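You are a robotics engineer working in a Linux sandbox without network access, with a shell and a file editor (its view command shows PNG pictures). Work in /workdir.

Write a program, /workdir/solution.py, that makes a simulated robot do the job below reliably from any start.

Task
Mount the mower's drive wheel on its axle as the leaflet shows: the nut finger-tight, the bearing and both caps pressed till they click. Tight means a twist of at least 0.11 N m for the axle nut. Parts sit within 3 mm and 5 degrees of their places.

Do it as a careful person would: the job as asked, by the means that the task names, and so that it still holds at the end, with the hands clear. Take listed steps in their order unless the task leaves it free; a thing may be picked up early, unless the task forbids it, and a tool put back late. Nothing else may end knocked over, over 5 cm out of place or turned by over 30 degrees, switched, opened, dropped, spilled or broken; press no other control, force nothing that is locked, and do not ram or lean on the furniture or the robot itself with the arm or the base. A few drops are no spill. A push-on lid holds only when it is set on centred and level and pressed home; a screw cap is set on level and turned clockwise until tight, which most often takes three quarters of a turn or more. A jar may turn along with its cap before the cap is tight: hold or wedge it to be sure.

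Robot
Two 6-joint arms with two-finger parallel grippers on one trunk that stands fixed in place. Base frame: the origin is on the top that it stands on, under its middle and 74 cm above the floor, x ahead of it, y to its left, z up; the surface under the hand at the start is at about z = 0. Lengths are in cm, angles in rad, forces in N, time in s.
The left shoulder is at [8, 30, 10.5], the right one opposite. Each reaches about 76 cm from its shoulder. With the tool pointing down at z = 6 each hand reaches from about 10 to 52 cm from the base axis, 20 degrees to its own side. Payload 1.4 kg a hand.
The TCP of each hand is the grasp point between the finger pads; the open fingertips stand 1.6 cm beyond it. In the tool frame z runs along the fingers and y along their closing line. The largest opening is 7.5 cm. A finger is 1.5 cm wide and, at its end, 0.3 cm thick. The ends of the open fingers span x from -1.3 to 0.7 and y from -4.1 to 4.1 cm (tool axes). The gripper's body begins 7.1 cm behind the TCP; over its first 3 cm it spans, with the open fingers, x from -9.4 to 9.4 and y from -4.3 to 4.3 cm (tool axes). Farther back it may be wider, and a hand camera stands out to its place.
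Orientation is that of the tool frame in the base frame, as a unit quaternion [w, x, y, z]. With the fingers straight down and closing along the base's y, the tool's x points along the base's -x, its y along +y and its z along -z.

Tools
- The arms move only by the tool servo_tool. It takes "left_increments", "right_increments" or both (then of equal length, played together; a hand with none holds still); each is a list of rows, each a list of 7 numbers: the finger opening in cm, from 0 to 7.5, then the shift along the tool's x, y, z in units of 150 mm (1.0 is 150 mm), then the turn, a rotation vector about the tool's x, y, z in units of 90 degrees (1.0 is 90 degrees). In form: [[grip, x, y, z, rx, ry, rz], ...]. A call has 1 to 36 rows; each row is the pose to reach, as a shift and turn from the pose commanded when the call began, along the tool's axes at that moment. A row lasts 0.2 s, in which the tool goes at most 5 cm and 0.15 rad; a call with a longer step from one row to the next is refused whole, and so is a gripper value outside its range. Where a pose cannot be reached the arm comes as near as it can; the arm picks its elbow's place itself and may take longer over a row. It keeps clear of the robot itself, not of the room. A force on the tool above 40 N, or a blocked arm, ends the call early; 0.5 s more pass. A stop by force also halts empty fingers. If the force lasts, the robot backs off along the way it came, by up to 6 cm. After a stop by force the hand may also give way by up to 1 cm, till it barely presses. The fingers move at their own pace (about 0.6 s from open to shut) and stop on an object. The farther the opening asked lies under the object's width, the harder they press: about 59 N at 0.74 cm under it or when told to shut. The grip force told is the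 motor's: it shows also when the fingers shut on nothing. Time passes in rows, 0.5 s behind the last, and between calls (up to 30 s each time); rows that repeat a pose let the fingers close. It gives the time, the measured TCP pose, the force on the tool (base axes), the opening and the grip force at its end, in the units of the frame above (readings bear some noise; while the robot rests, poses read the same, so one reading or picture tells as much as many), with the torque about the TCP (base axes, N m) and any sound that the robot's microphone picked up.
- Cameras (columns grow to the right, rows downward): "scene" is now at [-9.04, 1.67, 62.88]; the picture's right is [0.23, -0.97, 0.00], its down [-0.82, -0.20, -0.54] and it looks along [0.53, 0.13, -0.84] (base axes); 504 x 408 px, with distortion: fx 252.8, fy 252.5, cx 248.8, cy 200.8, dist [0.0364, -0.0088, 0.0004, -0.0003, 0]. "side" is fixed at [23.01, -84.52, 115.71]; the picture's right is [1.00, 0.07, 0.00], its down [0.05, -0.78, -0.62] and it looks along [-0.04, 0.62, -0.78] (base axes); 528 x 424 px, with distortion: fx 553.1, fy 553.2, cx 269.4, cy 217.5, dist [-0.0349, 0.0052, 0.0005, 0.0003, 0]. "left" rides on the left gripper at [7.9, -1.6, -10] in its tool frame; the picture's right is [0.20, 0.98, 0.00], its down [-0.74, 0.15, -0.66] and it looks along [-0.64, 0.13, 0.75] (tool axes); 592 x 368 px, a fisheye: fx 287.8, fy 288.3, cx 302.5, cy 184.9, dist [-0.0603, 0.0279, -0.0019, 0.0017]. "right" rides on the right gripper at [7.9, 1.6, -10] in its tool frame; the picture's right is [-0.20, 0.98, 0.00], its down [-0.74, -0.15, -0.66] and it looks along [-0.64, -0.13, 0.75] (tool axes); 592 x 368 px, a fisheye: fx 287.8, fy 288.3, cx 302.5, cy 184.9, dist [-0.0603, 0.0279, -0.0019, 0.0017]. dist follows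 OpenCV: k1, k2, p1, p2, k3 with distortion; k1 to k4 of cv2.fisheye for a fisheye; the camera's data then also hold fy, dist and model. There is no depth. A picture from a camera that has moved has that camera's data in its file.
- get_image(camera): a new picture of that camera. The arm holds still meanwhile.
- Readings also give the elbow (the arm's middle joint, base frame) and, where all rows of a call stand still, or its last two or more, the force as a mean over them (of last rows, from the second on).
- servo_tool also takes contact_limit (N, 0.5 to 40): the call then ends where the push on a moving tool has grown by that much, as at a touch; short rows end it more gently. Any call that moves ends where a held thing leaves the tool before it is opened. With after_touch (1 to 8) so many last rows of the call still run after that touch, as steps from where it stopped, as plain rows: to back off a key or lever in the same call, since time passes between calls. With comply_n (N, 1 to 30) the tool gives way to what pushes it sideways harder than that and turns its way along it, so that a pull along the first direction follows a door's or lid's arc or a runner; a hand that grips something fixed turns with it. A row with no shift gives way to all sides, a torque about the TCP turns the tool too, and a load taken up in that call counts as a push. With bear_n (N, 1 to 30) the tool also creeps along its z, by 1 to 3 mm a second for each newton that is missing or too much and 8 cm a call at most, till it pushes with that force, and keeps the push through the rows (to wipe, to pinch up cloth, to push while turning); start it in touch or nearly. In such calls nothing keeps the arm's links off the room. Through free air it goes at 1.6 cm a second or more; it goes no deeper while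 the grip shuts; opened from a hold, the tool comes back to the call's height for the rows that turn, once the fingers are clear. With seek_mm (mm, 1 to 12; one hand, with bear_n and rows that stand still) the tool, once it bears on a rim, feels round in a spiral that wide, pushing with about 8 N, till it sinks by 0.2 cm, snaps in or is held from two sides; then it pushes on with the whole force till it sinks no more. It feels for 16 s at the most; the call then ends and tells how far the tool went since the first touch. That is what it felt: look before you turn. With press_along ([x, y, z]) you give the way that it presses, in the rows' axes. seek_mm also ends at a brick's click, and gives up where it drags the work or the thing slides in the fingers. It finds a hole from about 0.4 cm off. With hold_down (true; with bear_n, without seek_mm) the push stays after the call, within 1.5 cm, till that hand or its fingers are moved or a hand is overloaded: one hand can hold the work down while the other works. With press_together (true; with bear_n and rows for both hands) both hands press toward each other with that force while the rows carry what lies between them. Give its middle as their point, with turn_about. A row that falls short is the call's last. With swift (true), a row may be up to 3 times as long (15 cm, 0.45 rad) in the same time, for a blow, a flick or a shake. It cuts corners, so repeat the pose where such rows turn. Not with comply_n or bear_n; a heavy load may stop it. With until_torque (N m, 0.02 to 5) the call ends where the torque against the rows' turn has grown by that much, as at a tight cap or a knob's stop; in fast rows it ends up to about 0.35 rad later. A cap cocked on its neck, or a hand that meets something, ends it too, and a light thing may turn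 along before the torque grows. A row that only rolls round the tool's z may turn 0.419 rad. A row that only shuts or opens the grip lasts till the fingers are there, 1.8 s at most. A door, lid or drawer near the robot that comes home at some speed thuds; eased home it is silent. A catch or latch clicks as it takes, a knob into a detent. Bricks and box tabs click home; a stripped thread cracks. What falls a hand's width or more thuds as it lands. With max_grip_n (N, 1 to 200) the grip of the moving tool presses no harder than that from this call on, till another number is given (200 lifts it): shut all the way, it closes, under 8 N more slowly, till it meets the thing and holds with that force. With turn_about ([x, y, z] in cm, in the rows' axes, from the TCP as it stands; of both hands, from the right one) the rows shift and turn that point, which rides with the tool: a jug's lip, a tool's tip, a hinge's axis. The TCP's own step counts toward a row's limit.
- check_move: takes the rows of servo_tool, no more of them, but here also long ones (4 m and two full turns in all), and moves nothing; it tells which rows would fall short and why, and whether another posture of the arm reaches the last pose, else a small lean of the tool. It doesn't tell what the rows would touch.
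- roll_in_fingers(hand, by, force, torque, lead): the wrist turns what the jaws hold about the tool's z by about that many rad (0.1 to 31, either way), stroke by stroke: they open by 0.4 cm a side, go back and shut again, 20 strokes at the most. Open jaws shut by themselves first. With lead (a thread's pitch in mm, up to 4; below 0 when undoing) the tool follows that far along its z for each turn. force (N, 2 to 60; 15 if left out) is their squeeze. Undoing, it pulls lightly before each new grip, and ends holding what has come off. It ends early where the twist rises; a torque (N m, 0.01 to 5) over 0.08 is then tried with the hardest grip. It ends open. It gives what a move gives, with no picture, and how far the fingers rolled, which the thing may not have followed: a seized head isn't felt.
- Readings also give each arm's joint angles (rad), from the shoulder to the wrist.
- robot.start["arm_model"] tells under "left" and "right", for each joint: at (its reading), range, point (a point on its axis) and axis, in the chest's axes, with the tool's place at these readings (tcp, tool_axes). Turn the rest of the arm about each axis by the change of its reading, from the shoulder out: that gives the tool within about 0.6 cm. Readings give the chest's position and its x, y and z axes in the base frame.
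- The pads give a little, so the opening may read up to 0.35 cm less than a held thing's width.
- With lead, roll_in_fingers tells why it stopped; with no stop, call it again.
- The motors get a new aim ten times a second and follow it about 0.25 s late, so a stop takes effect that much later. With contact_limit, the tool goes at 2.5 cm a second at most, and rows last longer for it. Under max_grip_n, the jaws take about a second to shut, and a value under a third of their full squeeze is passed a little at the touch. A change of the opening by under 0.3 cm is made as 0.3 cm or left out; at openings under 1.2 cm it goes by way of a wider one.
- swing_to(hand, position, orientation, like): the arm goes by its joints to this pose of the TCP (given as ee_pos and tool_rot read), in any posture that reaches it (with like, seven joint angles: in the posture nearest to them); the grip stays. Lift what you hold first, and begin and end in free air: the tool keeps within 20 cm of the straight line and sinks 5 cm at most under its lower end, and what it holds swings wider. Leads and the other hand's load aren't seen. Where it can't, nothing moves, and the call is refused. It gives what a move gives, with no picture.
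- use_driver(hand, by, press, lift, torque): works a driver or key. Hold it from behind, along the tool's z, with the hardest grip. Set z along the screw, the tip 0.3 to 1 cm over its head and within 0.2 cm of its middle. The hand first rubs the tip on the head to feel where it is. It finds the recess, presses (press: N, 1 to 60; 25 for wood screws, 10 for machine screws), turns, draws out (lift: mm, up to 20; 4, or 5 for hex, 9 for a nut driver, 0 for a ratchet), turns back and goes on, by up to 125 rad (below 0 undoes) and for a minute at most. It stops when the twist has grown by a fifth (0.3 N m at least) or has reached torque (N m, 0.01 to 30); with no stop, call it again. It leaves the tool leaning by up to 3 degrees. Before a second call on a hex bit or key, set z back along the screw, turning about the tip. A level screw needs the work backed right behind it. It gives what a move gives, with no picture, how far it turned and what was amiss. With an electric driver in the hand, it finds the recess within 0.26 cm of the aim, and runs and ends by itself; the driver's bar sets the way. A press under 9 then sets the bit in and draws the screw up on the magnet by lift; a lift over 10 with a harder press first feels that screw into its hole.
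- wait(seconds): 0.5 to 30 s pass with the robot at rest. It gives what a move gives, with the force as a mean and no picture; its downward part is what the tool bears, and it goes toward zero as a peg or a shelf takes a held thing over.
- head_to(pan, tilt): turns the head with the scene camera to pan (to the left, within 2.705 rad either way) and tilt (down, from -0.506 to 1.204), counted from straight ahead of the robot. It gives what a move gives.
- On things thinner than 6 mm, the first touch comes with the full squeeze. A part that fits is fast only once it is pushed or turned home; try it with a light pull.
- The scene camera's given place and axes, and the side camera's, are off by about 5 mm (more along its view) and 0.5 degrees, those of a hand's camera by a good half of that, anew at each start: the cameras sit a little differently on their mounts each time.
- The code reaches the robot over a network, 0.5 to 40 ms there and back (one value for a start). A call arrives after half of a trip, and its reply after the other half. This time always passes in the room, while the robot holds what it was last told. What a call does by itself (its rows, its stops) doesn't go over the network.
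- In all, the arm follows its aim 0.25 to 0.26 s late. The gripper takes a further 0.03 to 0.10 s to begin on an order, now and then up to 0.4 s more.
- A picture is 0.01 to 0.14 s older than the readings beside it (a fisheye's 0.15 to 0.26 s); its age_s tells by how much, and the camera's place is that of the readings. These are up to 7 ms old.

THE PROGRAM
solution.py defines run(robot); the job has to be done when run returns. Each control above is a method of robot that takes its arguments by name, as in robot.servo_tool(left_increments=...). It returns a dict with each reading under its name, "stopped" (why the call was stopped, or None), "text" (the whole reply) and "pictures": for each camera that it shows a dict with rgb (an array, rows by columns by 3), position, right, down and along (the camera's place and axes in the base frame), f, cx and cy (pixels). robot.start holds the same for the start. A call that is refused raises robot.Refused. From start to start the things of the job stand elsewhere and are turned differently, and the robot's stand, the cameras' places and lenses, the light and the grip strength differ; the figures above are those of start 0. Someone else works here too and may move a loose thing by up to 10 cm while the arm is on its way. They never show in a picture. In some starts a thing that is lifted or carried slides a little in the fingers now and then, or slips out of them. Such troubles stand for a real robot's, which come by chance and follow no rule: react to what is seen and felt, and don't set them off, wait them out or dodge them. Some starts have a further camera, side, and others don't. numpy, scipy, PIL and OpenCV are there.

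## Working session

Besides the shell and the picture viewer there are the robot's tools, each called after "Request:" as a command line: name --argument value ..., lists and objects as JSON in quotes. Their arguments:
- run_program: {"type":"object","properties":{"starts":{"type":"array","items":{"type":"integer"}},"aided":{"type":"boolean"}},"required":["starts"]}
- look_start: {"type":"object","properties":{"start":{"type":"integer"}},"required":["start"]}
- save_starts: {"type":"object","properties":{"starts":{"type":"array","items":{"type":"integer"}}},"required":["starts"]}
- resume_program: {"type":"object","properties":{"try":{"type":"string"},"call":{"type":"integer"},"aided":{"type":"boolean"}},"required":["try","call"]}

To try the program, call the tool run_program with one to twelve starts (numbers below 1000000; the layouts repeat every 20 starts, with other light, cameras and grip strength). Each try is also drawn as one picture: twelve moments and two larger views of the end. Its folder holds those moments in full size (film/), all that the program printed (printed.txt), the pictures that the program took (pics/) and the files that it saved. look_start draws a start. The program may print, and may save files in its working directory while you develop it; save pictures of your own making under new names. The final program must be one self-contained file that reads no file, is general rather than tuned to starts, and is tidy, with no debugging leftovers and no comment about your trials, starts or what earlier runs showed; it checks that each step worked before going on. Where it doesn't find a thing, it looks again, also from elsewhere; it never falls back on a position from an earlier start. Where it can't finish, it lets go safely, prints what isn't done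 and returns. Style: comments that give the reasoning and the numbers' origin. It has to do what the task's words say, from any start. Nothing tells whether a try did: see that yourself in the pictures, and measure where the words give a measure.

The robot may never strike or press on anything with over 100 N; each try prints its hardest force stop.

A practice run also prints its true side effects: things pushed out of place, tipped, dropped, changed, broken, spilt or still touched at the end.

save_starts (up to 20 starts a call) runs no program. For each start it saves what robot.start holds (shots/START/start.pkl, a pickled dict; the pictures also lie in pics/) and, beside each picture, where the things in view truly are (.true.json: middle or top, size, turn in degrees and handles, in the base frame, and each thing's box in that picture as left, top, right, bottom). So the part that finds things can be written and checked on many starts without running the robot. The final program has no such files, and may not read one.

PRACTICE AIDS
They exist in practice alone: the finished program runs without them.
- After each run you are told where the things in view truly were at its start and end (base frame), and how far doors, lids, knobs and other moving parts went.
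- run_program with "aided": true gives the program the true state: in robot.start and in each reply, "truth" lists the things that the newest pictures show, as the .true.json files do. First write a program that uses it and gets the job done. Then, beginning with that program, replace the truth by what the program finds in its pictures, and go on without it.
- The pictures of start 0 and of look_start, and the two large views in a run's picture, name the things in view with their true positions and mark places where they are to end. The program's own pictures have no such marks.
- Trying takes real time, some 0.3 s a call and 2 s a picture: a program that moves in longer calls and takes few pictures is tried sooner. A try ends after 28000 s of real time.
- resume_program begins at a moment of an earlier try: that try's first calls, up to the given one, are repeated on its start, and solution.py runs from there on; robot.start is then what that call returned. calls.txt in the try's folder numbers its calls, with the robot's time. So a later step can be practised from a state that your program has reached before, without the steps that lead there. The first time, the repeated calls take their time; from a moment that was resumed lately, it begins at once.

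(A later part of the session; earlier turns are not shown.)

```bash
cd /workdir && wc -l src/*.py && cat src/a_geometry.py src/b_things.py
```

```text
  260 src/a_geometry.py
  147 src/b_things.py
  298 src/c_arm.py
   81 src/d_room.py
  109 src/e_finding.py
  289 src/f_bench.py
  451 src/g_job.py
 1635 total
"""Mounts the mower's drive wheel as the leaflet shows.

The order is: dust shield, pinion gear, pinion cap, wheel, bearing, axle nut, hub cap.

The head camera finds the base and the parts by their colour and maps what else stands on the
bench. The arms' readings are millimetres and degrees off, so each arm is first calibrated on the
base with its own camera, and every grip and every seat is then measured close up by fitting an
edge model of the part to the picture. The arm nearer to the axle mounts; the other one hands over
what lies out of its reach by way of the bench. A step counts as done only when the part is seen on
its seat and, where it should, has clicked or come tight; otherwise it is taken up again.
"""
import re
from itertools import chain

import cv2
import numpy as np
from scipy.ndimage import distance_transform_edt
from scipy.optimize import least_squares
from scipy.spatial.transform import Rotation

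# ---------------------------------------------------------------- poses (4 x 4 matrices, cm)

UP = np.array([0., 0., 1.])
inv = np.linalg.inv
norm = np.linalg.norm
rad = np.radians


class Trouble(Exception):
    """A step did not work; the text says what was seen."""


def frame(shift=(0, 0, 0), turn=(0, 0, 0)):
    """Pose from a shift and a rotation vector; both may be stacked."""
    shift, turn = np.broadcast_arrays(np.asarray(shift, float), np.asarray(turn, float))
    T = np.zeros(shift.shape[:-1] + (4, 4))
    T[..., :3, :3] = Rotation.from_rotvec(turn.reshape(-1, 3).copy()).as_matrix().reshape(shift.shape + (3,))
    T[..., :3, 3] = shift
    T[..., 3, 3] = 1
    return T


def twist(T):
    """Shift and rotation vector of a pose: the inverse of frame()."""
    turn = Rotation.from_matrix(T[..., :3, :3].reshape(-1, 3, 3)).as_rotvec()
    return np.concatenate([T[..., :3, 3], turn.reshape(T.shape[:-2] + (3,))], -1)


def nudge(x):
    return frame(x[..., :3], x[..., 3:])


def put(T, points):
    """Points carried by a pose (or by each of a stack of poses)."""
    return points @ T[..., :3, :3].swapaxes(-1, -2) + T[..., None, :3, 3]


def flat(x, y, yaw=0., z=0.):
    return frame((x, y, z), yaw * UP)


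def raised(T, height):
    return frame(np.multiply.outer(height, UP)) @ T


def spun(T, angles):
    return T @ frame(turn=np.multiply.outer(angles, UP))


def yaw_of(T):
    return np.arctan2(T[..., 1, 0], T[..., 0, 0])


def wrap(angle):
    return (angle + np.pi) % (2 * np.pi) - np.pi


def ring(radius, z, count=16):
    a = np.arange(count) * 2 * np.pi / count
    return np.c_[radius * np.cos(a), radius * np.sin(a), np.full(count, z)]


def box(xs, ys, zs):
    return np.array([(x, y, z) for x in xs for y in ys for z in zs], float)


# ---------------------------------------------------------------- cameras

class Camera:
    """One picture with its lens and the pose it was taken from."""

    def __init__(self, picture):
        self.rgb = picture['rgb'].astype(np.float32)
        self.pose = frame(picture['position'], Rotation.from_matrix(
            np.array([picture['right'], picture['down'], picture['along']]).T).as_rotvec())
        self.focal = np.array([picture['f'], picture.get('fy', picture['f'])])
        self.centre = np.array([picture['cx'], picture['cy']])
        self.dist = np.array(picture['dist'])
        self.fisheye = picture['model'] == 'fisheye'
        self.hidden = np.zeros(self.rgb.shape[:2], np.uint8)

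    def project(self, points):
        X = (points - self.pose[:3, 3]) @ self.pose[:3, :3]
        k = self.dist
        if self.fisheye:
            r = np.hypot(X[..., 0], X[..., 1]) + 1e-9
            t = np.minimum(np.arctan2(r, X[..., 2]), 1.5)
            xy = X[..., :2] * (t * np.polyval([*k[::-1], 1], t * t) / r)[..., None]
        else:
            x, y = np.moveaxis((X[..., :2] / np.maximum(X[..., 2:], 1e-3)).clip(-9, 9), -1, 0)
            r2 = np.minimum(x * x + y * y, 4)
            d = np.polyval([k[4], k[1], k[0], 1], r2)
            xy = np.stack([x * d + 2 * k[2] * x * y + k[3] * (r2 + 2 * x * x),
                           y * d + k[2] * (r2 + 2 * y * y) + 2 * k[3] * x * y], -1)
        return xy * self.focal + self.centre

    def eye(self, T):
        """Where the camera is, in the frame of a thing."""
        return (inv(T) @ self.pose)[:3, 3]

    def cover(self, bodies):
        """The pixels that convex bodies (lists of points) cover."""
        mask = np.zeros_like(self.hidden)
        for points in bodies:
            way = points - self.pose[:3, 3]
            ahead = way @ self.pose[:3, 2] > .2 * norm(way, axis=1)
            if ahead.any():
                cv2.fillConvexPoly(mask, cv2.convexHull(self.project(points[ahead]).round().astype(np.int32)), 1)
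        return mask

    def hide(self, bodies):
        self.hidden |= self.cover(bodies)

    def sees(self, uv):
        rows, columns = self.hidden.shape
        u, v = np.moveaxis(uv.round().astype(int), -1, 0)
        inside = (u > 3) & (u < columns - 4) & (v > 3) & (v < rows - 4)
        if self.fisheye:                     # the lens's circle ends 60 degrees off its axis
            inside &= norm((uv - self.centre) / self.focal, axis=-1) < 0.97
        return inside & (self.hidden[v.clip(0, rows - 1), u.clip(0, columns - 1)] == 0)


def sample(image, uv, how=cv2.INTER_LINEAR):
    uv = uv.astype(np.float32)
    return cv2.remap(image, uv[..., 0], uv[..., 1], how, borderMode=cv2.BORDER_REPLICATE)


# ---------------------------------------------------------------- edge models
# A model is a table of edge points: place, tangent, outward direction, and the colour by which
# the inside outshines the outside (all zero: any change of colour counts).

LIGHT = np.full(3, 1 / 3)
DARK = -LIGHT
RED = np.array([1, -.7, -.3])
ORANGE = np.array([1., 0, -1])
BRASS = np.array([.2, .8, -1])
GREY = np.array([-1., 0, 1])
ANY = np.zeros(3)


def arc(radius, z, colour, count, middle=0., half=np.pi, at=(0, 0)):
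    a = middle + half * (2 * (np.arange(count) + .5) / count - 1)
    out = np.c_[np.cos(a), np.sin(a), 0 * a]
    return np.c_[radius * out + (*at, z), np.cross(UP, out), out, np.tile(colour, (count, 1))]


def edge(a, b, out, colour, count):
    a, b = np.array(a, float), np.array(b, float)
    points = a + np.outer((np.arange(count) + .5) / count, b - a)
    return np.c_[points, np.tile(np.r_[(b - a) / norm(b - a), out, colour], (count, 1))]


def flanks(radius, z0, z1, eye, colour, count, at=(0, 0)):
    """The two sides of an upright cylinder as seen from the eye."""
    way = eye[:2] - at
    half = np.arccos(min(radius / norm(way), .99))
    sides = []
    for a in np.arctan2(way[1], way[0]) + np.array([-half, half]):
        out = np.array([np.cos(a), np.sin(a), 0])
        sides.append(edge(radius * out + (*at, z0), radius * out + (*at, z1), out, colour, count))
    return np.concatenate(sides)


def near(radius, z, eye, colour, count, half=1.3):
    return arc(radius, z, colour, count, np.arctan2(eye[1], eye[0]), half)


def far(radius, z, eye, colour, count, half=1.4):
    return near(radius, z, -eye, colour, count, half)


def image_edges(cam, T, model):
    """Pixel, unit tangent and outward unit normal of each model point."""
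    uv = cam.project(put(T, model[:, :3]))
    along = cam.project(put(T, model[:, :3] + .01 * model[:, 3:6])) - uv
    out = cam.project(put(T, model[:, :3] + .01 * model[:, 6:9])) - uv
    along /= norm(along, axis=1, keepdims=True) + 1e-12
    normal = np.c_[along[:, 1], -along[:, 0]]
    return uv, along, normal * np.sign((normal * out).sum(1, keepdims=True))


def contrast(step, colour):
    """How strongly a step in colour (last axis) speaks for edges of these colours."""
    return np.where(colour.any(-1), (step * colour).sum(-1), norm(step, axis=-1) / 1.7)


def measure(cam, T, model, reach):
    """Finds each model edge within `reach` pixels, to a fraction of a pixel."""
    uv, along, normal = image_edges(cam, T, model)
    s = np.arange(-reach - 1, reach + 1.01, .5)
    line = uv[:, None] + s[:, None] * normal[:, None]
    profile = sum(sample(cam.rgb, line + k * along[:, None], cv2.INTER_CUBIC) for k in (-.8, 0, .8)) / 3
    step = contrast(profile[:, :-2] - profile[:, 2:], model[:, None, 9:])
    mid = step[:, 1:-1]
    peaks = np.where((mid >= step[:, :-2]) & (mid >= step[:, 2:]), mid * np.exp(-.5 * (s[2:-2] / reach) ** 2), -1)
    best, each = peaks.argmax(1), np.arange(len(model))
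    a, b, c = (step[each, best + k] for k in range(3))
    offset = s[best + 2] + .25 * (a - c) / np.minimum(a - 2 * b + c, -1e-6)
    seen = cam.sees(uv)
    return uv + offset[:, None] * normal, normal, seen, seen & (peaks.max(1) > 0) & (b > 2)


def scan(cam, T, model, shifts, blur=1.2):
    """The best of many shifts (base frame) of a model, with its mean edge strength (0 to 1)."""
    smooth = cv2.GaussianBlur(cam.rgb, (0, 0), blur)
    _, _, normal = image_edges(cam, T, model)
    uv = cam.project(put(T, model[:, :3]) + shifts[:, None])
    step = sample(smooth, uv - .5 * normal) - sample(smooth, uv + .5 * normal)
    strength = np.tanh(contrast(step, model[:, 9:]) / 5) * cam.sees(uv)
    score = strength.mean(1)
    return score.max(), frame(shifts[score.argmax()]) @ T


def lattice(reach, step, heights=(0.,)):
    a = np.arange(-reach, reach + 1e-6, step)
    return np.stack(np.meshgrid(a, a, heights), -1).reshape(-1, 3)


class Fit:
    """A model laid on a picture. `spread` says how far each of the six coordinates may give."""

    def __init__(self, cam, edges, T, spread, reaches=(4, 3, 2, 1.5)):
        x, stiffness = np.zeros(6), np.diag(1 / np.asarray(spread, float) ** 2)
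        steps = nudge(1e-4 * np.r_[np.zeros((1, 6)), np.eye(6)])
        for reach in reaches:
            model = edges(cam.eye(T @ nudge(x)))
            found, normal, seen, good = measure(cam, T @ nudge(x), model, reach)
            for _ in range(3):
                self.pose = T @ nudge(x)
                misses = ((cam.project(put(self.pose @ steps, model[:, :3])) - found) * normal).sum(-1)
                miss, slope = misses[0], (misses[1:] - misses[0]).T / 1e-4
                # Edges are good to half a pixel; those that miss by more count less and less.
                weight = good / (1 + (3 * miss / reach) ** 2) / .5
                self.slope, self.miss = slope * weight[:, None], miss * weight
                x = x - np.linalg.solve(self.slope.T @ self.slope + stiffness,
                                        self.slope.T @ self.miss + stiffness @ x)
        self.agree = good & (np.abs(miss) < .8)
        self.seen = seen.mean()
        self.share = self.agree.sum() / max(seen.sum(), 1)
        self.points = put(self.pose, model[:, :3])  # DBG


# ---------------------------------------------------------------- the things of the job
# All sizes were measured from pictures of the parts. Each thing's frame stands on its underside,
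# on its axis; the base's x runs from the axle to the drive shaft.

BOARD_TOP = 1.8
ARM_TOP = BOARD_TOP + .48            # the red arm that carries axle and shaft
AXLE_TOP = BOARD_TOP + 6.72
SHAFT_TOP = BOARD_TOP + 2.59
SHAFT_X = 5.0
BOARD_X, BOARD_Y = (-3.994, 8.354), (-12.948, 9.382)


def base_edges(eye):
    (x0, x1), (y0, y1), z, shaft = BOARD_X, BOARD_Y, BOARD_TOP, (SHAFT_X, 0)
    rows = [edge((x0, y0, z), (x0, y1, z), (-1, 0, 0), LIGHT, 30), edge((x1, y0, z), (x1, y1, z), (1, 0, 0), LIGHT, 30),
            edge((x0, y0, z), (x1, y0, z), (0, -1, 0), LIGHT, 16), edge((x0, y1, z), (x1, y1, z), (0, 1, 0), LIGHT, 16),
            arc(2.0, ARM_TOP, RED, 20, np.pi, np.pi / 2), arc(2.4, ARM_TOP, RED, 20, 0, np.pi / 2, shaft),
            flanks(.6, ARM_TOP + .5, AXLE_TOP - 1.6, eye, ANY, 8), axle_tip_edges(eye),
            flanks(.58, ARM_TOP + .3, SHAFT_TOP - .3, eye, ANY, 5, shaft)]
    rows += [arc(.394, z + .07, (-1, 0, .6), 12, at=(x, y)) for x in (-2.91, 7.27) for y in (-11.87, 8.304)]
    # The lever's detent holes lie on a circle round the shaft.
    rows += [arc(.323, z, DARK, 12, at=(SHAFT_X + 8.6 * np.cos(a), 8.6 * np.sin(a)))
             for a in rad([-73.9, -83.9, -111.9, -121.9, -131.9])]
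    return np.concatenate(rows)


def axle_tip_edges(eye):
    return np.concatenate([arc(.4, AXLE_TOP, ANY, 16), flanks(.5, AXLE_TOP - .9, AXLE_TOP - .3, eye, ANY, 3)])


SIDE_HOLE = arc(.665, .2, LIGHT - GREY, 16, at=(SHAFT_X, 0))        # the shield's, for the drive shaft


def shield_edges(eye):
    return np.concatenate([arc(7.2, .2, GREY + DARK, 60), SIDE_HOLE, arc(.652, 1.59, DARK, 14),
                           near(1.21, 1.59, eye, LIGHT, 16), near(1.21, .2, eye, DARK, 16)])


def gear_edges(eye):
    rows = [arc(.6, 1.4, DARK, 16)]
    for a in np.arange(13) * 2 * np.pi / 13:
        out, side = np.array([np.cos(a), np.sin(a), 0]), np.array([-np.sin(a), np.cos(a), 0])
        rows += [edge(1.15 * out + s * .192 * side + 1.4 * UP, 1.45 * out + s * .125 * side + 1.4 * UP, s * side, ANY, 2)
                 for s in (-1, 1)]
        rows.append(arc(1.5, 1.4, ANY, 1, a))
    return np.concatenate(rows)


def pinion_cap_edges(eye):
    return np.concatenate([far(.935, .87, eye, ORANGE, 16), near(.935, 0, eye, ORANGE, 16, 1.4),
                           flanks(.935, .2, .7, eye, ORANGE, 3)])


def wheel_edges(eye):
    return np.concatenate([arc(7.272, 4.1, LIGHT, 48), far(6.848, 4.07, eye, DARK, 30, 2.), arc(2.095, 4.27, ANY, 24),
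                           arc(1.44, 4.28, DARK, 20), far(.642, 3.38, eye, DARK, 10, 1.5), near(2.49, 3.31, eye, ANY, 12),
                           near(2.54, 2.86, eye, ANY, 12), near(2.108, 3.39, eye, ANY, 12)])


def bearing_edges(eye):
    return np.concatenate([far(1.61, 1.14, eye, ANY, 24, 1.7), near(1.61, 1.08, eye, ANY, 16), arc(1.194, 1.2, DARK, 24),
                           arc(.86, 1.2, LIGHT, 20), arc(.64, 1.2, ANY, 16), near(1.39, 0, eye, ANY, 10, 1.)])


def nut_edges(eye):
    rows = [arc(.535, 1.2, ANY, 14), near(1.12, .15, eye, BRASS, 16, 1.7)]
    for a in np.arange(6) * np.pi / 3:
        out, side = np.array([np.cos(a), np.sin(a), 0]), np.array([-np.sin(a), np.cos(a), 0])
        middle = .848 * out + 1.15 * UP
        rows.append(edge(middle - .39 * side, middle + .39 * side, out, ANY, 3))
    return np.concatenate(rows)


def hub_cap_edges(eye):
    return np.concatenate([far(2.495, 2.66, eye, RED, 24), near(2.495, 0, eye, RED, 24, 1.4),
                           flanks(2.495, .4, 2.2, eye, RED, 8)])


class Part:
    def __init__(self, name, edges, shape, repeat, width, tips, seat, entry, x=0.):
        self.name, self.edges = name, edges
        self.shape = shape                   # stacked cylinders: (radius, from z, to z)
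        self.repeat = repeat                 # turn after which it looks the same (0: round)
        self.width, self.tips = width, tips  # width where it is gripped, height of the fingertips there
        self.opening = min(7.5, width + 2.2)
        self.seat = seat                     # height of its underside when mounted
        self.place = frame((x, 0, seat))     # ... and its pose on the base
        self.entry = entry - seat            # how far over its seat it begins to slide on
        self.radius, self.height = max(s[0] for s in shape), max(s[2] for s in shape)

    def bodies(self, T, margin=0.):
        return [put(T, np.r_[ring(r + margin, z0, 24), ring(r + margin, z1, 24)]) for r, z0, z1 in self.shape]


SHIELD = Part('dust shield', shield_edges, [(7.2, 0, .2), (1.21, .2, 1.6)], 2 * np.pi, 2.42, .45, ARM_TOP, AXLE_TOP)
GEAR = Part('pinion gear', gear_edges, [(1.5, 0, 1.4)], 2 * np.pi / 13, 2.6, .35, 2.58, SHAFT_TOP, SHAFT_X)
PINION_CAP = Part('pinion cap', pinion_cap_edges, [(.95, 0, 1.)], 0, 1.9, .25, 4.0, SHAFT_TOP, SHAFT_X)
WHEEL = Part('drive wheel', wheel_edges, [(9.9, 0, 4.4)], 0, 4.2, 3.55, 2.7, AXLE_TOP - 1.17)
BEARING = Part('wheel bearing', bearing_edges, [(1.59, 0, 1.2)], 0, 3.1, .6, 6.1, AXLE_TOP)
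NUT = Part('axle nut', nut_edges, [(1.09, 0, 1.2)], np.pi / 3, 1.65, .45, 7.37, AXLE_TOP)
HUB_CAP = Part('hub cap', hub_cap_edges, [(2.5, 0, 2.9)], 0, 5.0, 1.2, 6.1, 6.97)
PARTS = [SHIELD, GEAR, PINION_CAP, WHEEL, BEARING, NUT, HUB_CAP]      # in the leaflet's order

# ---------------------------------------------------------------- the gripper (tool frame)

TIP = 1.55                           # the fingertips stand this far beyond the TCP
# Cuts through a finger: z, least x, greatest x, thickness outward from its pad.
FINGER_CUTS = [(TIP, -.6, .65, .3), (-1.3, -3.3, .65, .8), (-3.6, -5.6, .7, 1.75), (-6.5, -9.6, .7, 3.9)]
FINGER_COLOUR = np.array([-1., -.1, .4])


def finger_edges(opening):
    rows = []
    for s in (-1, 1):
        def at(x, y, z):
            return x, s * (opening / 2 + y), z
        rows += [edge(at(.6, .295, 1.3), at(.6, .634, -.6), (0, s, 0), FINGER_COLOUR, 10),
                 edge(at(.6, .788, -1.3), at(.6, 1.742, -3.6), (0, s, 0), FINGER_COLOUR, 12),
                 edge(at(-.65, -.042, 1.3), at(-3.4, .113, -1.5), (0, -s, 0), FINGER_COLOUR, 14),
                 edge(at(.5, 0, TIP), at(-.3, 0, TIP), (0, -s, 0), FINGER_COLOUR, 5),
                 edge(at(.6, .06, 1.512), at(.6, .2, 1.512), UP, FINGER_COLOUR, 3)]
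    return np.concatenate(rows)


def slab(cut0, cut1, step):
    """Points on the sides of a body between two rectangles (z, x0, x1, y0, y1)."""
    points = []
    for z, x0, x1, y0, y1 in np.linspace(cut0, cut1, 2 + int(abs(cut1[0] - cut0[0]) / step)):
        xs, ys = (np.linspace(a, b, 2 + int(abs(b - a) / step)) for a, b in ((x0, x1), (y0, y1)))
        points += [(x, y, z) for x in xs for y in (y0, y1)] + [(x, y, z) for x in (x0, x1) for y in ys[1:-1]]
    return np.array(points)


def finger_bodies(opening, margin=0.):
    bodies = []
    for s in (-1, 1):
        cuts = [(z + margin, x0 - margin, x1 + margin, s * (opening / 2 - margin), s * (opening / 2 + y + margin))
                for z, x0, x1, y in FINGER_CUTS]
        bodies += [slab(a, b, 1.1) for a, b in zip(cuts, cuts[1:])]
    return bodies


PALM = slab((-7., -9.6, 1., -5.5, 5.5), (-10., -9.6, 1., -5.5, 5.5), 2.5)
WRIST = np.r_[slab((-7.1, 1., 9.4, -4.3, 4.3), (-10., 1., 9.4, -4.3, 4.3), 3.1),      # with the camera
              slab((-14., -8.4, 0., -4., 4.), (-24., -8.4, 0., -4., 4.), 5.1)]
```

```bash
cd /workdir && cat src/c_arm.py src/d_room.py
```

```text
# ---------------------------------------------------------------- an arm

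DOWN = frame(turn=(0, np.pi, 0))     # fingers down, the hand camera on the robot's side
JOINTS = [0, 1, 3, 4, 5, 6]          # the third of the seven readings is no joint
ROW_UNITS = np.array([15.] * 3 + [np.pi / 2] * 3)
MOUNTS = {'left': frame((7.84, -1.635, -10.09), (-.5987, -.487, 1.3041)),
          'right': frame((7.84, 1.635, -10.09), (-.5139, -.632, 1.6901))}
GAINS = np.array([8000.] * 3 + [1000.] * 3)      # N cm for each rad that a joint trails its command
# How the real arm differs from its readings, as its camera measures it: six joint offsets, the sag of
# shoulder and wrist, the place (as the head camera has it) and tilt of its foot, the camera's seat on its mount.
ERROR_MEAN = np.r_[[0.] * 6, rad([.44, .78]), [0.] * 3, rad([0, -.9, 0]), [0.] * 6]
ERROR_SPREAD = np.r_[[rad(2.5)] * 6, rad([.2, .25]), 1.5, 1., .15, rad([.3, .3, .01]), .25, .2, .33, [rad(.3)] * 3]
SAG, FOOT, MOUNT = slice(6, 8), slice(8, 14), slice(14, 20)
# What that model leaves unexplained in one picture.
VIEW_SPREAD = np.r_[[.04] * 3, [rad(.12)] * 3]


class Place:
    """Where a thing rests: x, y, yaw, and a z that takes up the arm's error there. `spread` is the trust in the first guess."""

    def __init__(self, x, y, yaw=0., z=0., spread=(1., 1., .2, .15)):
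        self.guess, self.spread = np.array([x, y, yaw, z], float), np.array(spread)
        self.at = self.guess.copy()

    @property
    def pose(self):
        return flat(*self.at)


class Arm:
    """Moves by true poses: what the camera has seen corrects what the motors read."""

    def __init__(self, job, side, start):
        self.job, self.side = job, side
        model, chest = start['arm_model'][side], np.array(start['chest position'])
        self.rest, self.range = np.array(model['at'])[JOINTS], np.array(model['range'])[JOINTS]
        self.range[2, 0] = .35                       # the elbow is straight at 0.24, where the arm cannot be steered
        self.points, self.axes = np.array(model['point'])[JOINTS] + chest, np.array(model['axis'])[JOINTS]
        self.axes /= norm(self.axes, axis=1, keepdims=True)
        self.screws = np.zeros((6, 4, 4))
        self.screws[:, :3, :3] = np.cross(np.eye(3), self.axes[:, None])
        self.screws[:, :3, 3] = np.cross(self.points, self.axes)
        self.tool = frame(chest + model['tcp'], Rotation.from_matrix(np.transpose(model['tool_axes'])).as_rotvec())
        self.foot = self.points[0, :2]
        self.error, self.views = ERROR_MEAN.copy(), []
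        self.grip = 7.5
        self.load, self.hold = None, None            # the part in the fingers and its pose in the tool frame
        self.aim = self.angles                       # joint angles of the commanded pose
        self.lag = np.zeros(6)                       # how far the command must lead for the joints to arrive

    # ---- readings

    def read(self, key):
        return self.job.reply[f'{self.side}_{key}']

    @property
    def reading(self):
        return frame(self.read('ee_pos'), Rotation.from_quat(np.roll(self.read('tool_rot'), -1)).as_rotvec())

    @property
    def angles(self):
        """Joint angles that fit the tool's place, which is read more finely than the joints."""
        return self.inverse(self.reading, np.array(self.read('joint angles'))[JOINTS], 3)[0]

    @property
    def pose(self):
        return self.true_pose(self.angles)

    @property
    def holds(self):
        """Whether the opening fits the part in the fingers; the pads give by up to 0.35 cm."""
        return self.load is not None and -.45 < self.read('opening') - self.load.width < .15

    # ---- kinematics

    def links(self, q):
        a = (q - self.rest)[..., None, None]
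        T = np.eye(4) + np.sin(a) * self.screws + (1 - np.cos(a)) * (self.screws @ self.screws)
        for i in range(1, 6):
            T[..., i, :, :] = T[..., i - 1, :, :] @ T[..., i, :, :]
        return T

    def forward(self, q):
        return self.links(q)[..., 5, :, :] @ self.tool

    def slope(self, links):
        """How the tool shifts and turns with each joint."""
        axes = (links[..., :3, :3] @ self.axes[..., None])[..., 0]
        points = put(links, self.points[:, None])[..., 0, :]
        return np.concatenate([np.cross(axes, (links[..., 5:, :, :] @ self.tool)[..., :3, 3] - points), axes], -1)

    def inverse(self, T, q, rounds=20):
        """Damped Newton steps; gives the angles and by how many cm they miss the pose."""
        q = np.broadcast_to(q, T.shape[:-2] + (6,)).copy()
        for _ in range(rounds):
            links = self.links(q)
            now = links[..., 5, :, :] @ self.tool
            miss = np.concatenate([T[..., :3, 3] - now[..., :3, 3], 20 * twist(T @ inv(now))[..., 3:]], -1)
            if np.abs(miss).max(initial=0) < 1e-3:
                break
            slope = self.slope(links) * np.repeat([1, 20], 3)
            step = np.linalg.solve(slope @ slope.swapaxes(-1, -2) + .3 * np.eye(6), slope @ miss[..., None])[..., 0]
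            q += step / np.maximum(1, np.abs(step).max(-1, keepdims=True) / .4)
            q[..., 2] = q[..., 2].clip(.1, 2.75)     # keep the elbow up and bent
        return q, norm(miss, axis=-1)

    def offsets(self, q, error):
        offsets = np.broadcast_to(error[:6], q.shape).copy()
        offsets[..., [1, 3]] += error[SAG] * np.sin(np.cumsum(q[..., 1:4], -1)[..., ::2])      # by each link's slant
        return offsets

    def true_pose(self, q, error=None):
        error = self.error if error is None else error
        foot = flat(*self.foot)
        return foot @ nudge(error[FOOT]) @ inv(foot) @ self.forward(q + self.offsets(q, error))

    def reach(self, T):
        """Angles that bring the real tool to these poses, and the room (rad) left to the joints' ends."""
        foot = flat(*self.foot)
        T = foot @ inv(nudge(self.error[FOOT])) @ inv(foot) @ T
        wrist = put(T, np.array([[-4.4, 0, -16.5]]))[..., 0, :]          # where the last two axes cross
        bearing = self.bearing(wrist)
        q = np.broadcast_to([0, .6, 1.5, .9, np.pi / 2, 0], T.shape[:-2] + (6,)).copy()
        q[..., 0] = bearing * self.axes[0, 2]
        q[..., 5] = wrap(yaw_of(T @ DOWN) - bearing) * np.sign(self.axes[5, 2])
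        q, miss = self.inverse(T, q)
        q = q - self.offsets(q - self.error[:6], self.error)
        room = np.minimum(q - self.range[:, 0], self.range[:, 1] - q).min(-1)
        return q, np.where(miss < .02, room, -1.)

    def roll(self, T):
        """The last joint's angle at these poses, counterclockwise from above."""
        return self.reach(T)[0][..., 5] * np.sign(self.axes[5, 2])

    def allowed(self, T):
        """Whether the robot's own guard, which keeps the arm off its body, lets the tool come down to a pose."""
        over, there = self.reach(raised(T, np.array([5., -.3])))[0]
        return 'body' not in self.job.call('check_move', **self.rows(np.r_[np.linspace(self.aim, over, 7)[1:], [there]]))['text']

    def bodies(self, margin=0.):
        """Convex bodies that hold the arm as it stands: foot, upper arm, forearm, wrist and hand."""
        q = self.angles
        joints = put(self.links(q + self.offsets(q, self.error)), self.points[:, None])[:, 0]
        ball = np.concatenate([ring(np.cos(a), np.sin(a), 10) for a in rad([-75, -40, 0, 40, 75])])
        ends = [(joints[0] - 4 * UP, 4.8), (joints[1], 4.5), (.45 * joints[1] + .55 * joints[2], 3.4), (joints[2], 6.2),
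                (joints[3], 4.), (joints[5], 4.5)]
        limbs = [np.r_[a + (r + margin) * ball, b + (s + margin) * ball] for (a, r), (b, s) in zip(ends, ends[1:])]
        return limbs + [put(self.pose, body) for body in finger_bodies(self.grip, margin) + [PALM, WRIST]]

    def bearing(self, points):
        return np.arctan2(points[..., 1] - self.foot[1], points[..., 0] - self.foot[0])

    # ---- pictures and calibration

    def look(self):
        """A picture from the hand, placed as truly as is known, with the gripper masked out."""
        cam = Camera(self.job.call('get_image', camera=self.side)['pictures'][self.side])
        cam.angles = self.inverse(cam.pose @ inv(MOUNTS[self.side]), self.angles, 3)[0]
        cam.opening = self.read('opening')
        self.job.record(self, cam)  # DBG
        return self.placed(cam)

    def camera_pose(self, q):
        return self.true_pose(q) @ MOUNTS[self.side] @ nudge(self.error[MOUNT])

    def placed(self, cam):
        cam.tool = self.true_pose(cam.angles)
        cam.pose = self.camera_pose(cam.angles)
        cam.hidden[:] = 0
        cam.hide(put(cam.tool, body) for body in finger_bodies(cam.opening, .1) + [PALM])
        return cam

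    def learn(self, cam, fit, place):
        """Keeps what a fit says about a thing's pose before the camera (place None: the fingers)."""
        u, s, vt = np.linalg.svd(fit.slope, full_matrices=False)
        slope, miss = s[:, None] * vt, u.T @ fit.miss
        soften = inv(np.linalg.cholesky(np.eye(6) + slope @ np.diag(VIEW_SPREAD ** 2) @ slope.T))
        self.views.append((cam.angles, place, inv(fit.pose) @ cam.pose, soften @ slope, soften @ miss))
        del self.views[12:-24]                       # the first, spread-out views and the newest ones stay

    def calibrate(self):
        """The arm's errors and the things' places that best explain all its pictures."""
        angles, owners, seen, slopes, misses = zip(*self.views)
        angles, seen, slopes, misses = map(np.array, (angles, seen, slopes, misses))
        places = list(dict.fromkeys(p for p in owners if p))
        index = np.array([places.index(p) if p else 0 for p in owners])
        fingers = np.array([p is None for p in owners])[:, None, None]
        n = len(ERROR_MEAN)
        guess = np.concatenate([ERROR_MEAN] + [p.guess for p in places])
        spread = np.concatenate([ERROR_SPREAD] + [p.spread for p in places])

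        def residuals(x):
            tools = self.true_pose(angles, x[:n])
            at = x[n:].reshape(-1, 4)
            things = np.where(fingers, tools, frame(at[:, [0, 1, 3]], at[:, [2]] * UP)[index])
            off = twist(seen @ inv(tools @ MOUNTS[self.side] @ nudge(x[MOUNT])) @ things)
            return np.r_[((slopes @ off[..., None])[..., 0] + misses).ravel(), (x - guess) / spread]

        start = np.concatenate([self.error] + [p.at for p in places])
        result = least_squares(residuals, start, x_scale=spread, loss='soft_l1', f_scale=2.5, max_nfev=12)
        self.error = result.x[:n]
        for place, at in zip(places, result.x[n:].reshape(-1, 4)):
            place.at = at
        self.job.log('calibrate', self.side, np.round(norm(result.fun[:6 * len(angles)].reshape(-1, 6), axis=1), 1)[-12:], 'dq', np.round(np.degrees(self.error[:8]), 2), 'foot', np.round(self.error[8:11], 2), np.round(np.degrees(self.error[11:13]), 2), 'mount', np.round(self.error[14:17], 2), 'last', np.round(places[index[-1]].at, 3))  # DBG

    # ---- motion

    def rows(self, path):
        steps = twist(inv(self.forward(self.aim)) @ self.forward(path)) / ROW_UNITS
        return {self.side + '_increments': np.c_[np.full(len(path), self.grip), steps].tolist()}

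    def send(self, path, rest=0, **options):
        """Commands a list of joint angles, one row each."""
        path = np.clip(np.r_[path, [path[-1]] * rest] if rest else path, self.range[:, 0] + .005, self.range[:, 1] - .005)
        for first in range(0, len(path), 22):        # 22 rows turn by less than half a circle
            piece = path[first:first + 22]
            reply = self.job.call('servo_tool', **self.rows(piece), **options)
            self.aim = piece[-1]
            if reply['stopped']:
                self.aim = self.angles
                raise Trouble(f"the {self.side} arm was stopped: {reply['stopped']}")
            short = reply.get(f'{self.side} hand out of reach, approached as far as the arm can', '')
            if str(len(piece)) in re.findall(r'\d+', short.partition('(')[0]):
                # The robot would count on from a pose that it does not tell, so it is sent to where it is.
                self.aim = self.angles
                self.job.call('swing_to', hand=self.side, position=self.read('ee_pos'), orientation=self.read('tool_rot'),
                              like=self.read('joint angles'))
                raise Trouble(f'the {self.side} arm fell short: {short}')

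    def follow(self, corners, speed=3., turn=.12, rest=0, **options):
        """Runs through these joint angles at up to `speed` cm and `turn` rad a row, easing in and out."""
        corners = np.r_[[self.aim], np.reshape(corners, (-1, 6)) + self.lag]
        path = np.concatenate([np.linspace(a, b, 12, endpoint=False) for a, b in zip(corners, corners[1:])] + [corners[-1:]])
        poses = self.forward(path)
        steps = twist(inv(poses[:-1]) @ poses[1:])
        rows = np.maximum(norm(steps[:, :3], axis=1) / speed, norm(steps[:, 3:], axis=1) / turn)
        length = np.r_[0, np.cumsum(rows + 1e-9)]
        count = int(np.ceil(length[-1])) + (2 if length[-1] > 1 else 0)
        pace = np.minimum(1, np.minimum(np.arange(count) + 1, count - np.arange(count)) * .4)
        when = np.cumsum(pace) / pace.sum() * length[-1]
        self.send(np.stack([np.interp(when, length, column) for column in path.T], 1), rest, **options)

    def line(self, goal, speed=1.5, rest=0, **options):
        """A straight move of the tool."""
        start = self.wanted
        way = twist(inv(start) @ goal)
        count = 1 + int(norm(way[:3]) + 10 * norm(way[3:]))
        q, room = self.reach(start @ nudge(np.linspace(0, way, count + 1)[1:]))
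        if room.min() < -.03:
            raise Trouble(f'the {self.side} arm cannot reach {goal[:3, 3].round(1)}')
        self.follow(q, speed, rest=rest, **options)

    def settle(self, goal, tolerance, tries=5):
        """Comes to rest exactly at a pose.

        Friction leaves each joint up to 0.015 rad short, so the command is led on by what is
        still missing, until the tool is within `tolerance` sideways."""
        q = self.reach(goal)[0]
        self.line(goal, .7, rest=1)
        for _ in range(tries):
            miss = twist(inv(self.pose) @ goal)
            if norm((goal[:3, :3] @ miss[:3]) * [1, 1, .6]) < tolerance and norm(miss[3:]) < rad(1):
                break
            self.steer(q, .8)
            self.follow([q], rest=1)
        self.job.log('  settled', _, np.round(twist(inv(self.pose) @ goal) * [1, 1, 1, 57.3, 57.3, 57.3], 2), 'lag', np.round(self.lag * 1e3, 1))  # DBG
        if norm((self.pose - goal)[:3, 3]) > .45:
            raise Trouble(f'something keeps the {self.side} hand from {goal[:3, 3].round(1)}')

    def steer(self, q, share):
        self.lag = self.lag + (share * (q - self.angles)).clip(-.025, .025)

    def bear(self, force):
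        """Presses straight down on what the tool touches.

        The wrist is far softer than the shoulder, so a command that merely lies lower would also
        tip the tool and push it sideways. Here each joint is led by its own share of the torque."""
        q = self.angles
        self.lag = -force * self.slope(self.links(q))[:, 2] / GAINS
        self.follow([q], .6, rest=2)

    @property
    def wanted(self):
        """The pose that the arm was last sent to."""
        return self.true_pose(self.aim - self.lag)

    def lift(self, rise):
        """Up from where the tool really is; at the end of its reach the arm is drawn in as well."""
        pose, self.lag = self.pose, np.zeros(6)
        inward = -flat(0, 0, self.bearing(pose[:3, 3]))[:3, 0]
        goals = frame(rise * (UP + np.outer([0, .3, .6, 1, 2], inward))) @ pose
        self.line(goals[(self.reach(goals)[1] > -.02).argmax()], 1., rest=2)

    def fingers(self, opening, **options):
        self.grip = float(np.clip(opening, 0, 7.5))
        self.send(np.array([self.aim] * 3), **options)


# ---------------------------------------------------------------- room to move

CELL = .25
MAP_CORNER, MAP_SHAPE = np.array([-30., -95.]), (480, 760)


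def cells(points):
    i, j = np.moveaxis(((points[..., :2] - MAP_CORNER) / CELL).round().astype(int), -1, 0)
    return i.clip(0, MAP_SHAPE[0] - 1), j.clip(0, MAP_SHAPE[1] - 1)


def paint(heights, points):
    """Raises a height map to the top of a convex body."""
    patch = np.zeros(MAP_SHAPE, np.uint8)
    cv2.fillConvexPoly(patch, cv2.convexHull(np.transpose(cells(points)[::-1]).astype(np.int32)), 1)
    np.maximum(heights, patch * np.float32(points[:, 2].max()), out=heights)


def swollen(heights, margin):
    """The same things, wider and higher by a margin; the bare bench stays as it is."""
    size = 2 * int(round(margin / CELL)) + 1
    wide = cv2.dilate(heights, cv2.getStructuringElement(cv2.MORPH_ELLIPSE, (size, size)))
    return np.where(wide > 0, wide + margin, 0)


def overlap(heights, poses, points):
    """How deep (cm) the points reach into the height map, for each pose."""
    P = put(poses, points)
    return (heights[cells(P)] - P[..., 2]).max(-1).clip(0, 8)


def hand_points(opening, load=None, hold=None):
    bodies = finger_bodies(opening) + [PALM, WRIST]
    if load:
        bodies += [put(hold, ring(r * share, z0, 6 + int(4 * r))) for r, z0, _ in load.shape for share in (.5, .75, 1)]
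    return np.concatenate(bodies)


def leaned(T, bearing, lean):
    """The tool tipped so that its fingers point away from the arm's foot."""
    axis = np.stack([np.sin(bearing), -np.cos(bearing), 0 * bearing], -1)
    T = np.broadcast_to(T, np.shape(lean) + (4, 4))
    return frame(T[..., :3, 3], axis * np.asarray(lean)[..., None]) @ frame(-T[..., :3, 3]) @ T


def travel(arm, goal, heights):
    """To a pose in free air, by the route that best keeps clear: up, drawn in, round, out and down."""
    first, (last, room) = arm.aim - arm.lag, arm.reach(goal)
    if room < 0:
        raise Trouble(f'the {arm.side} arm cannot reach {goal[:3, 3].round(1)}')
    levels, radii, leans = np.meshgrid([0, 8, 12, 15.5, 19, 24], [99, 42, 34, 27, 21], rad([0, 8, 16, 25, 40, 55]), indexing='ij')
    vias = []
    for end in (arm.true_pose(first), goal):
        way = end[:2, 3] - arm.foot
        shift = np.concatenate([np.minimum(radii / norm(way) - 1, 0)[..., None] * way, (levels - end[2, 3]).clip(0)[..., None]], -1)
        q, room = arm.reach(leaned(frame(shift) @ end, arm.bearing(end[:3, 3]), leans))
        least = (room > .03).argmax(-1)[..., None]               # the least lean that reaches it
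        vias.append(np.take_along_axis(q, least[..., None], -2)[(room > .03).any(-1), 0])
    points = hand_points(arm.grip, arm.load, arm.hold)
    maps = [(swollen(heights, margin), weight) for margin, weight in ((.25, 60), (1.5, 8), (3., .7))]

    def cost(a, b, count):
        poses = arm.true_pose(np.linspace(*np.broadcast_arrays(a, b), count))
        length = norm(np.diff(poses[..., :3, 3], axis=0), axis=-1).sum(0) + 4 * norm(a - b, axis=-1)
        low = (1.5 - put(poses, points)[..., 2].min(-1)).clip(0)
        return length * (1 + (20 * low + sum(w * overlap(m, poses, points) for m, w in maps)).mean(0))

    out, back = cost(first, vias[0], 10), cost(vias[1], last, 10)
    routes = [(cost(first, last, 40), [last])]
    for i in np.argsort(out)[:14]:
        across = out[i] + cost(vias[0][i], vias[1], 20) + back
        routes.append((across.min(), [vias[0][i], vias[1][across.argmin()], last]))
    price, route = min(routes, key=lambda r: r[0])
    arm.job.log('  travel', arm.side, round(price), [np.round(arm.true_pose(q)[:3, 3], 1).tolist() for q in route])  # DBG
    arm.lag = np.zeros(6)
    arm.follow(route, 2.5 if arm.load else 3.5, rest=2)
    if norm((arm.pose - goal)[:3, 3]) > 4:
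        arm.aim = arm.angles
        raise Trouble(f'the {arm.side} arm fell short of {goal[:3, 3].round(1)}')
```

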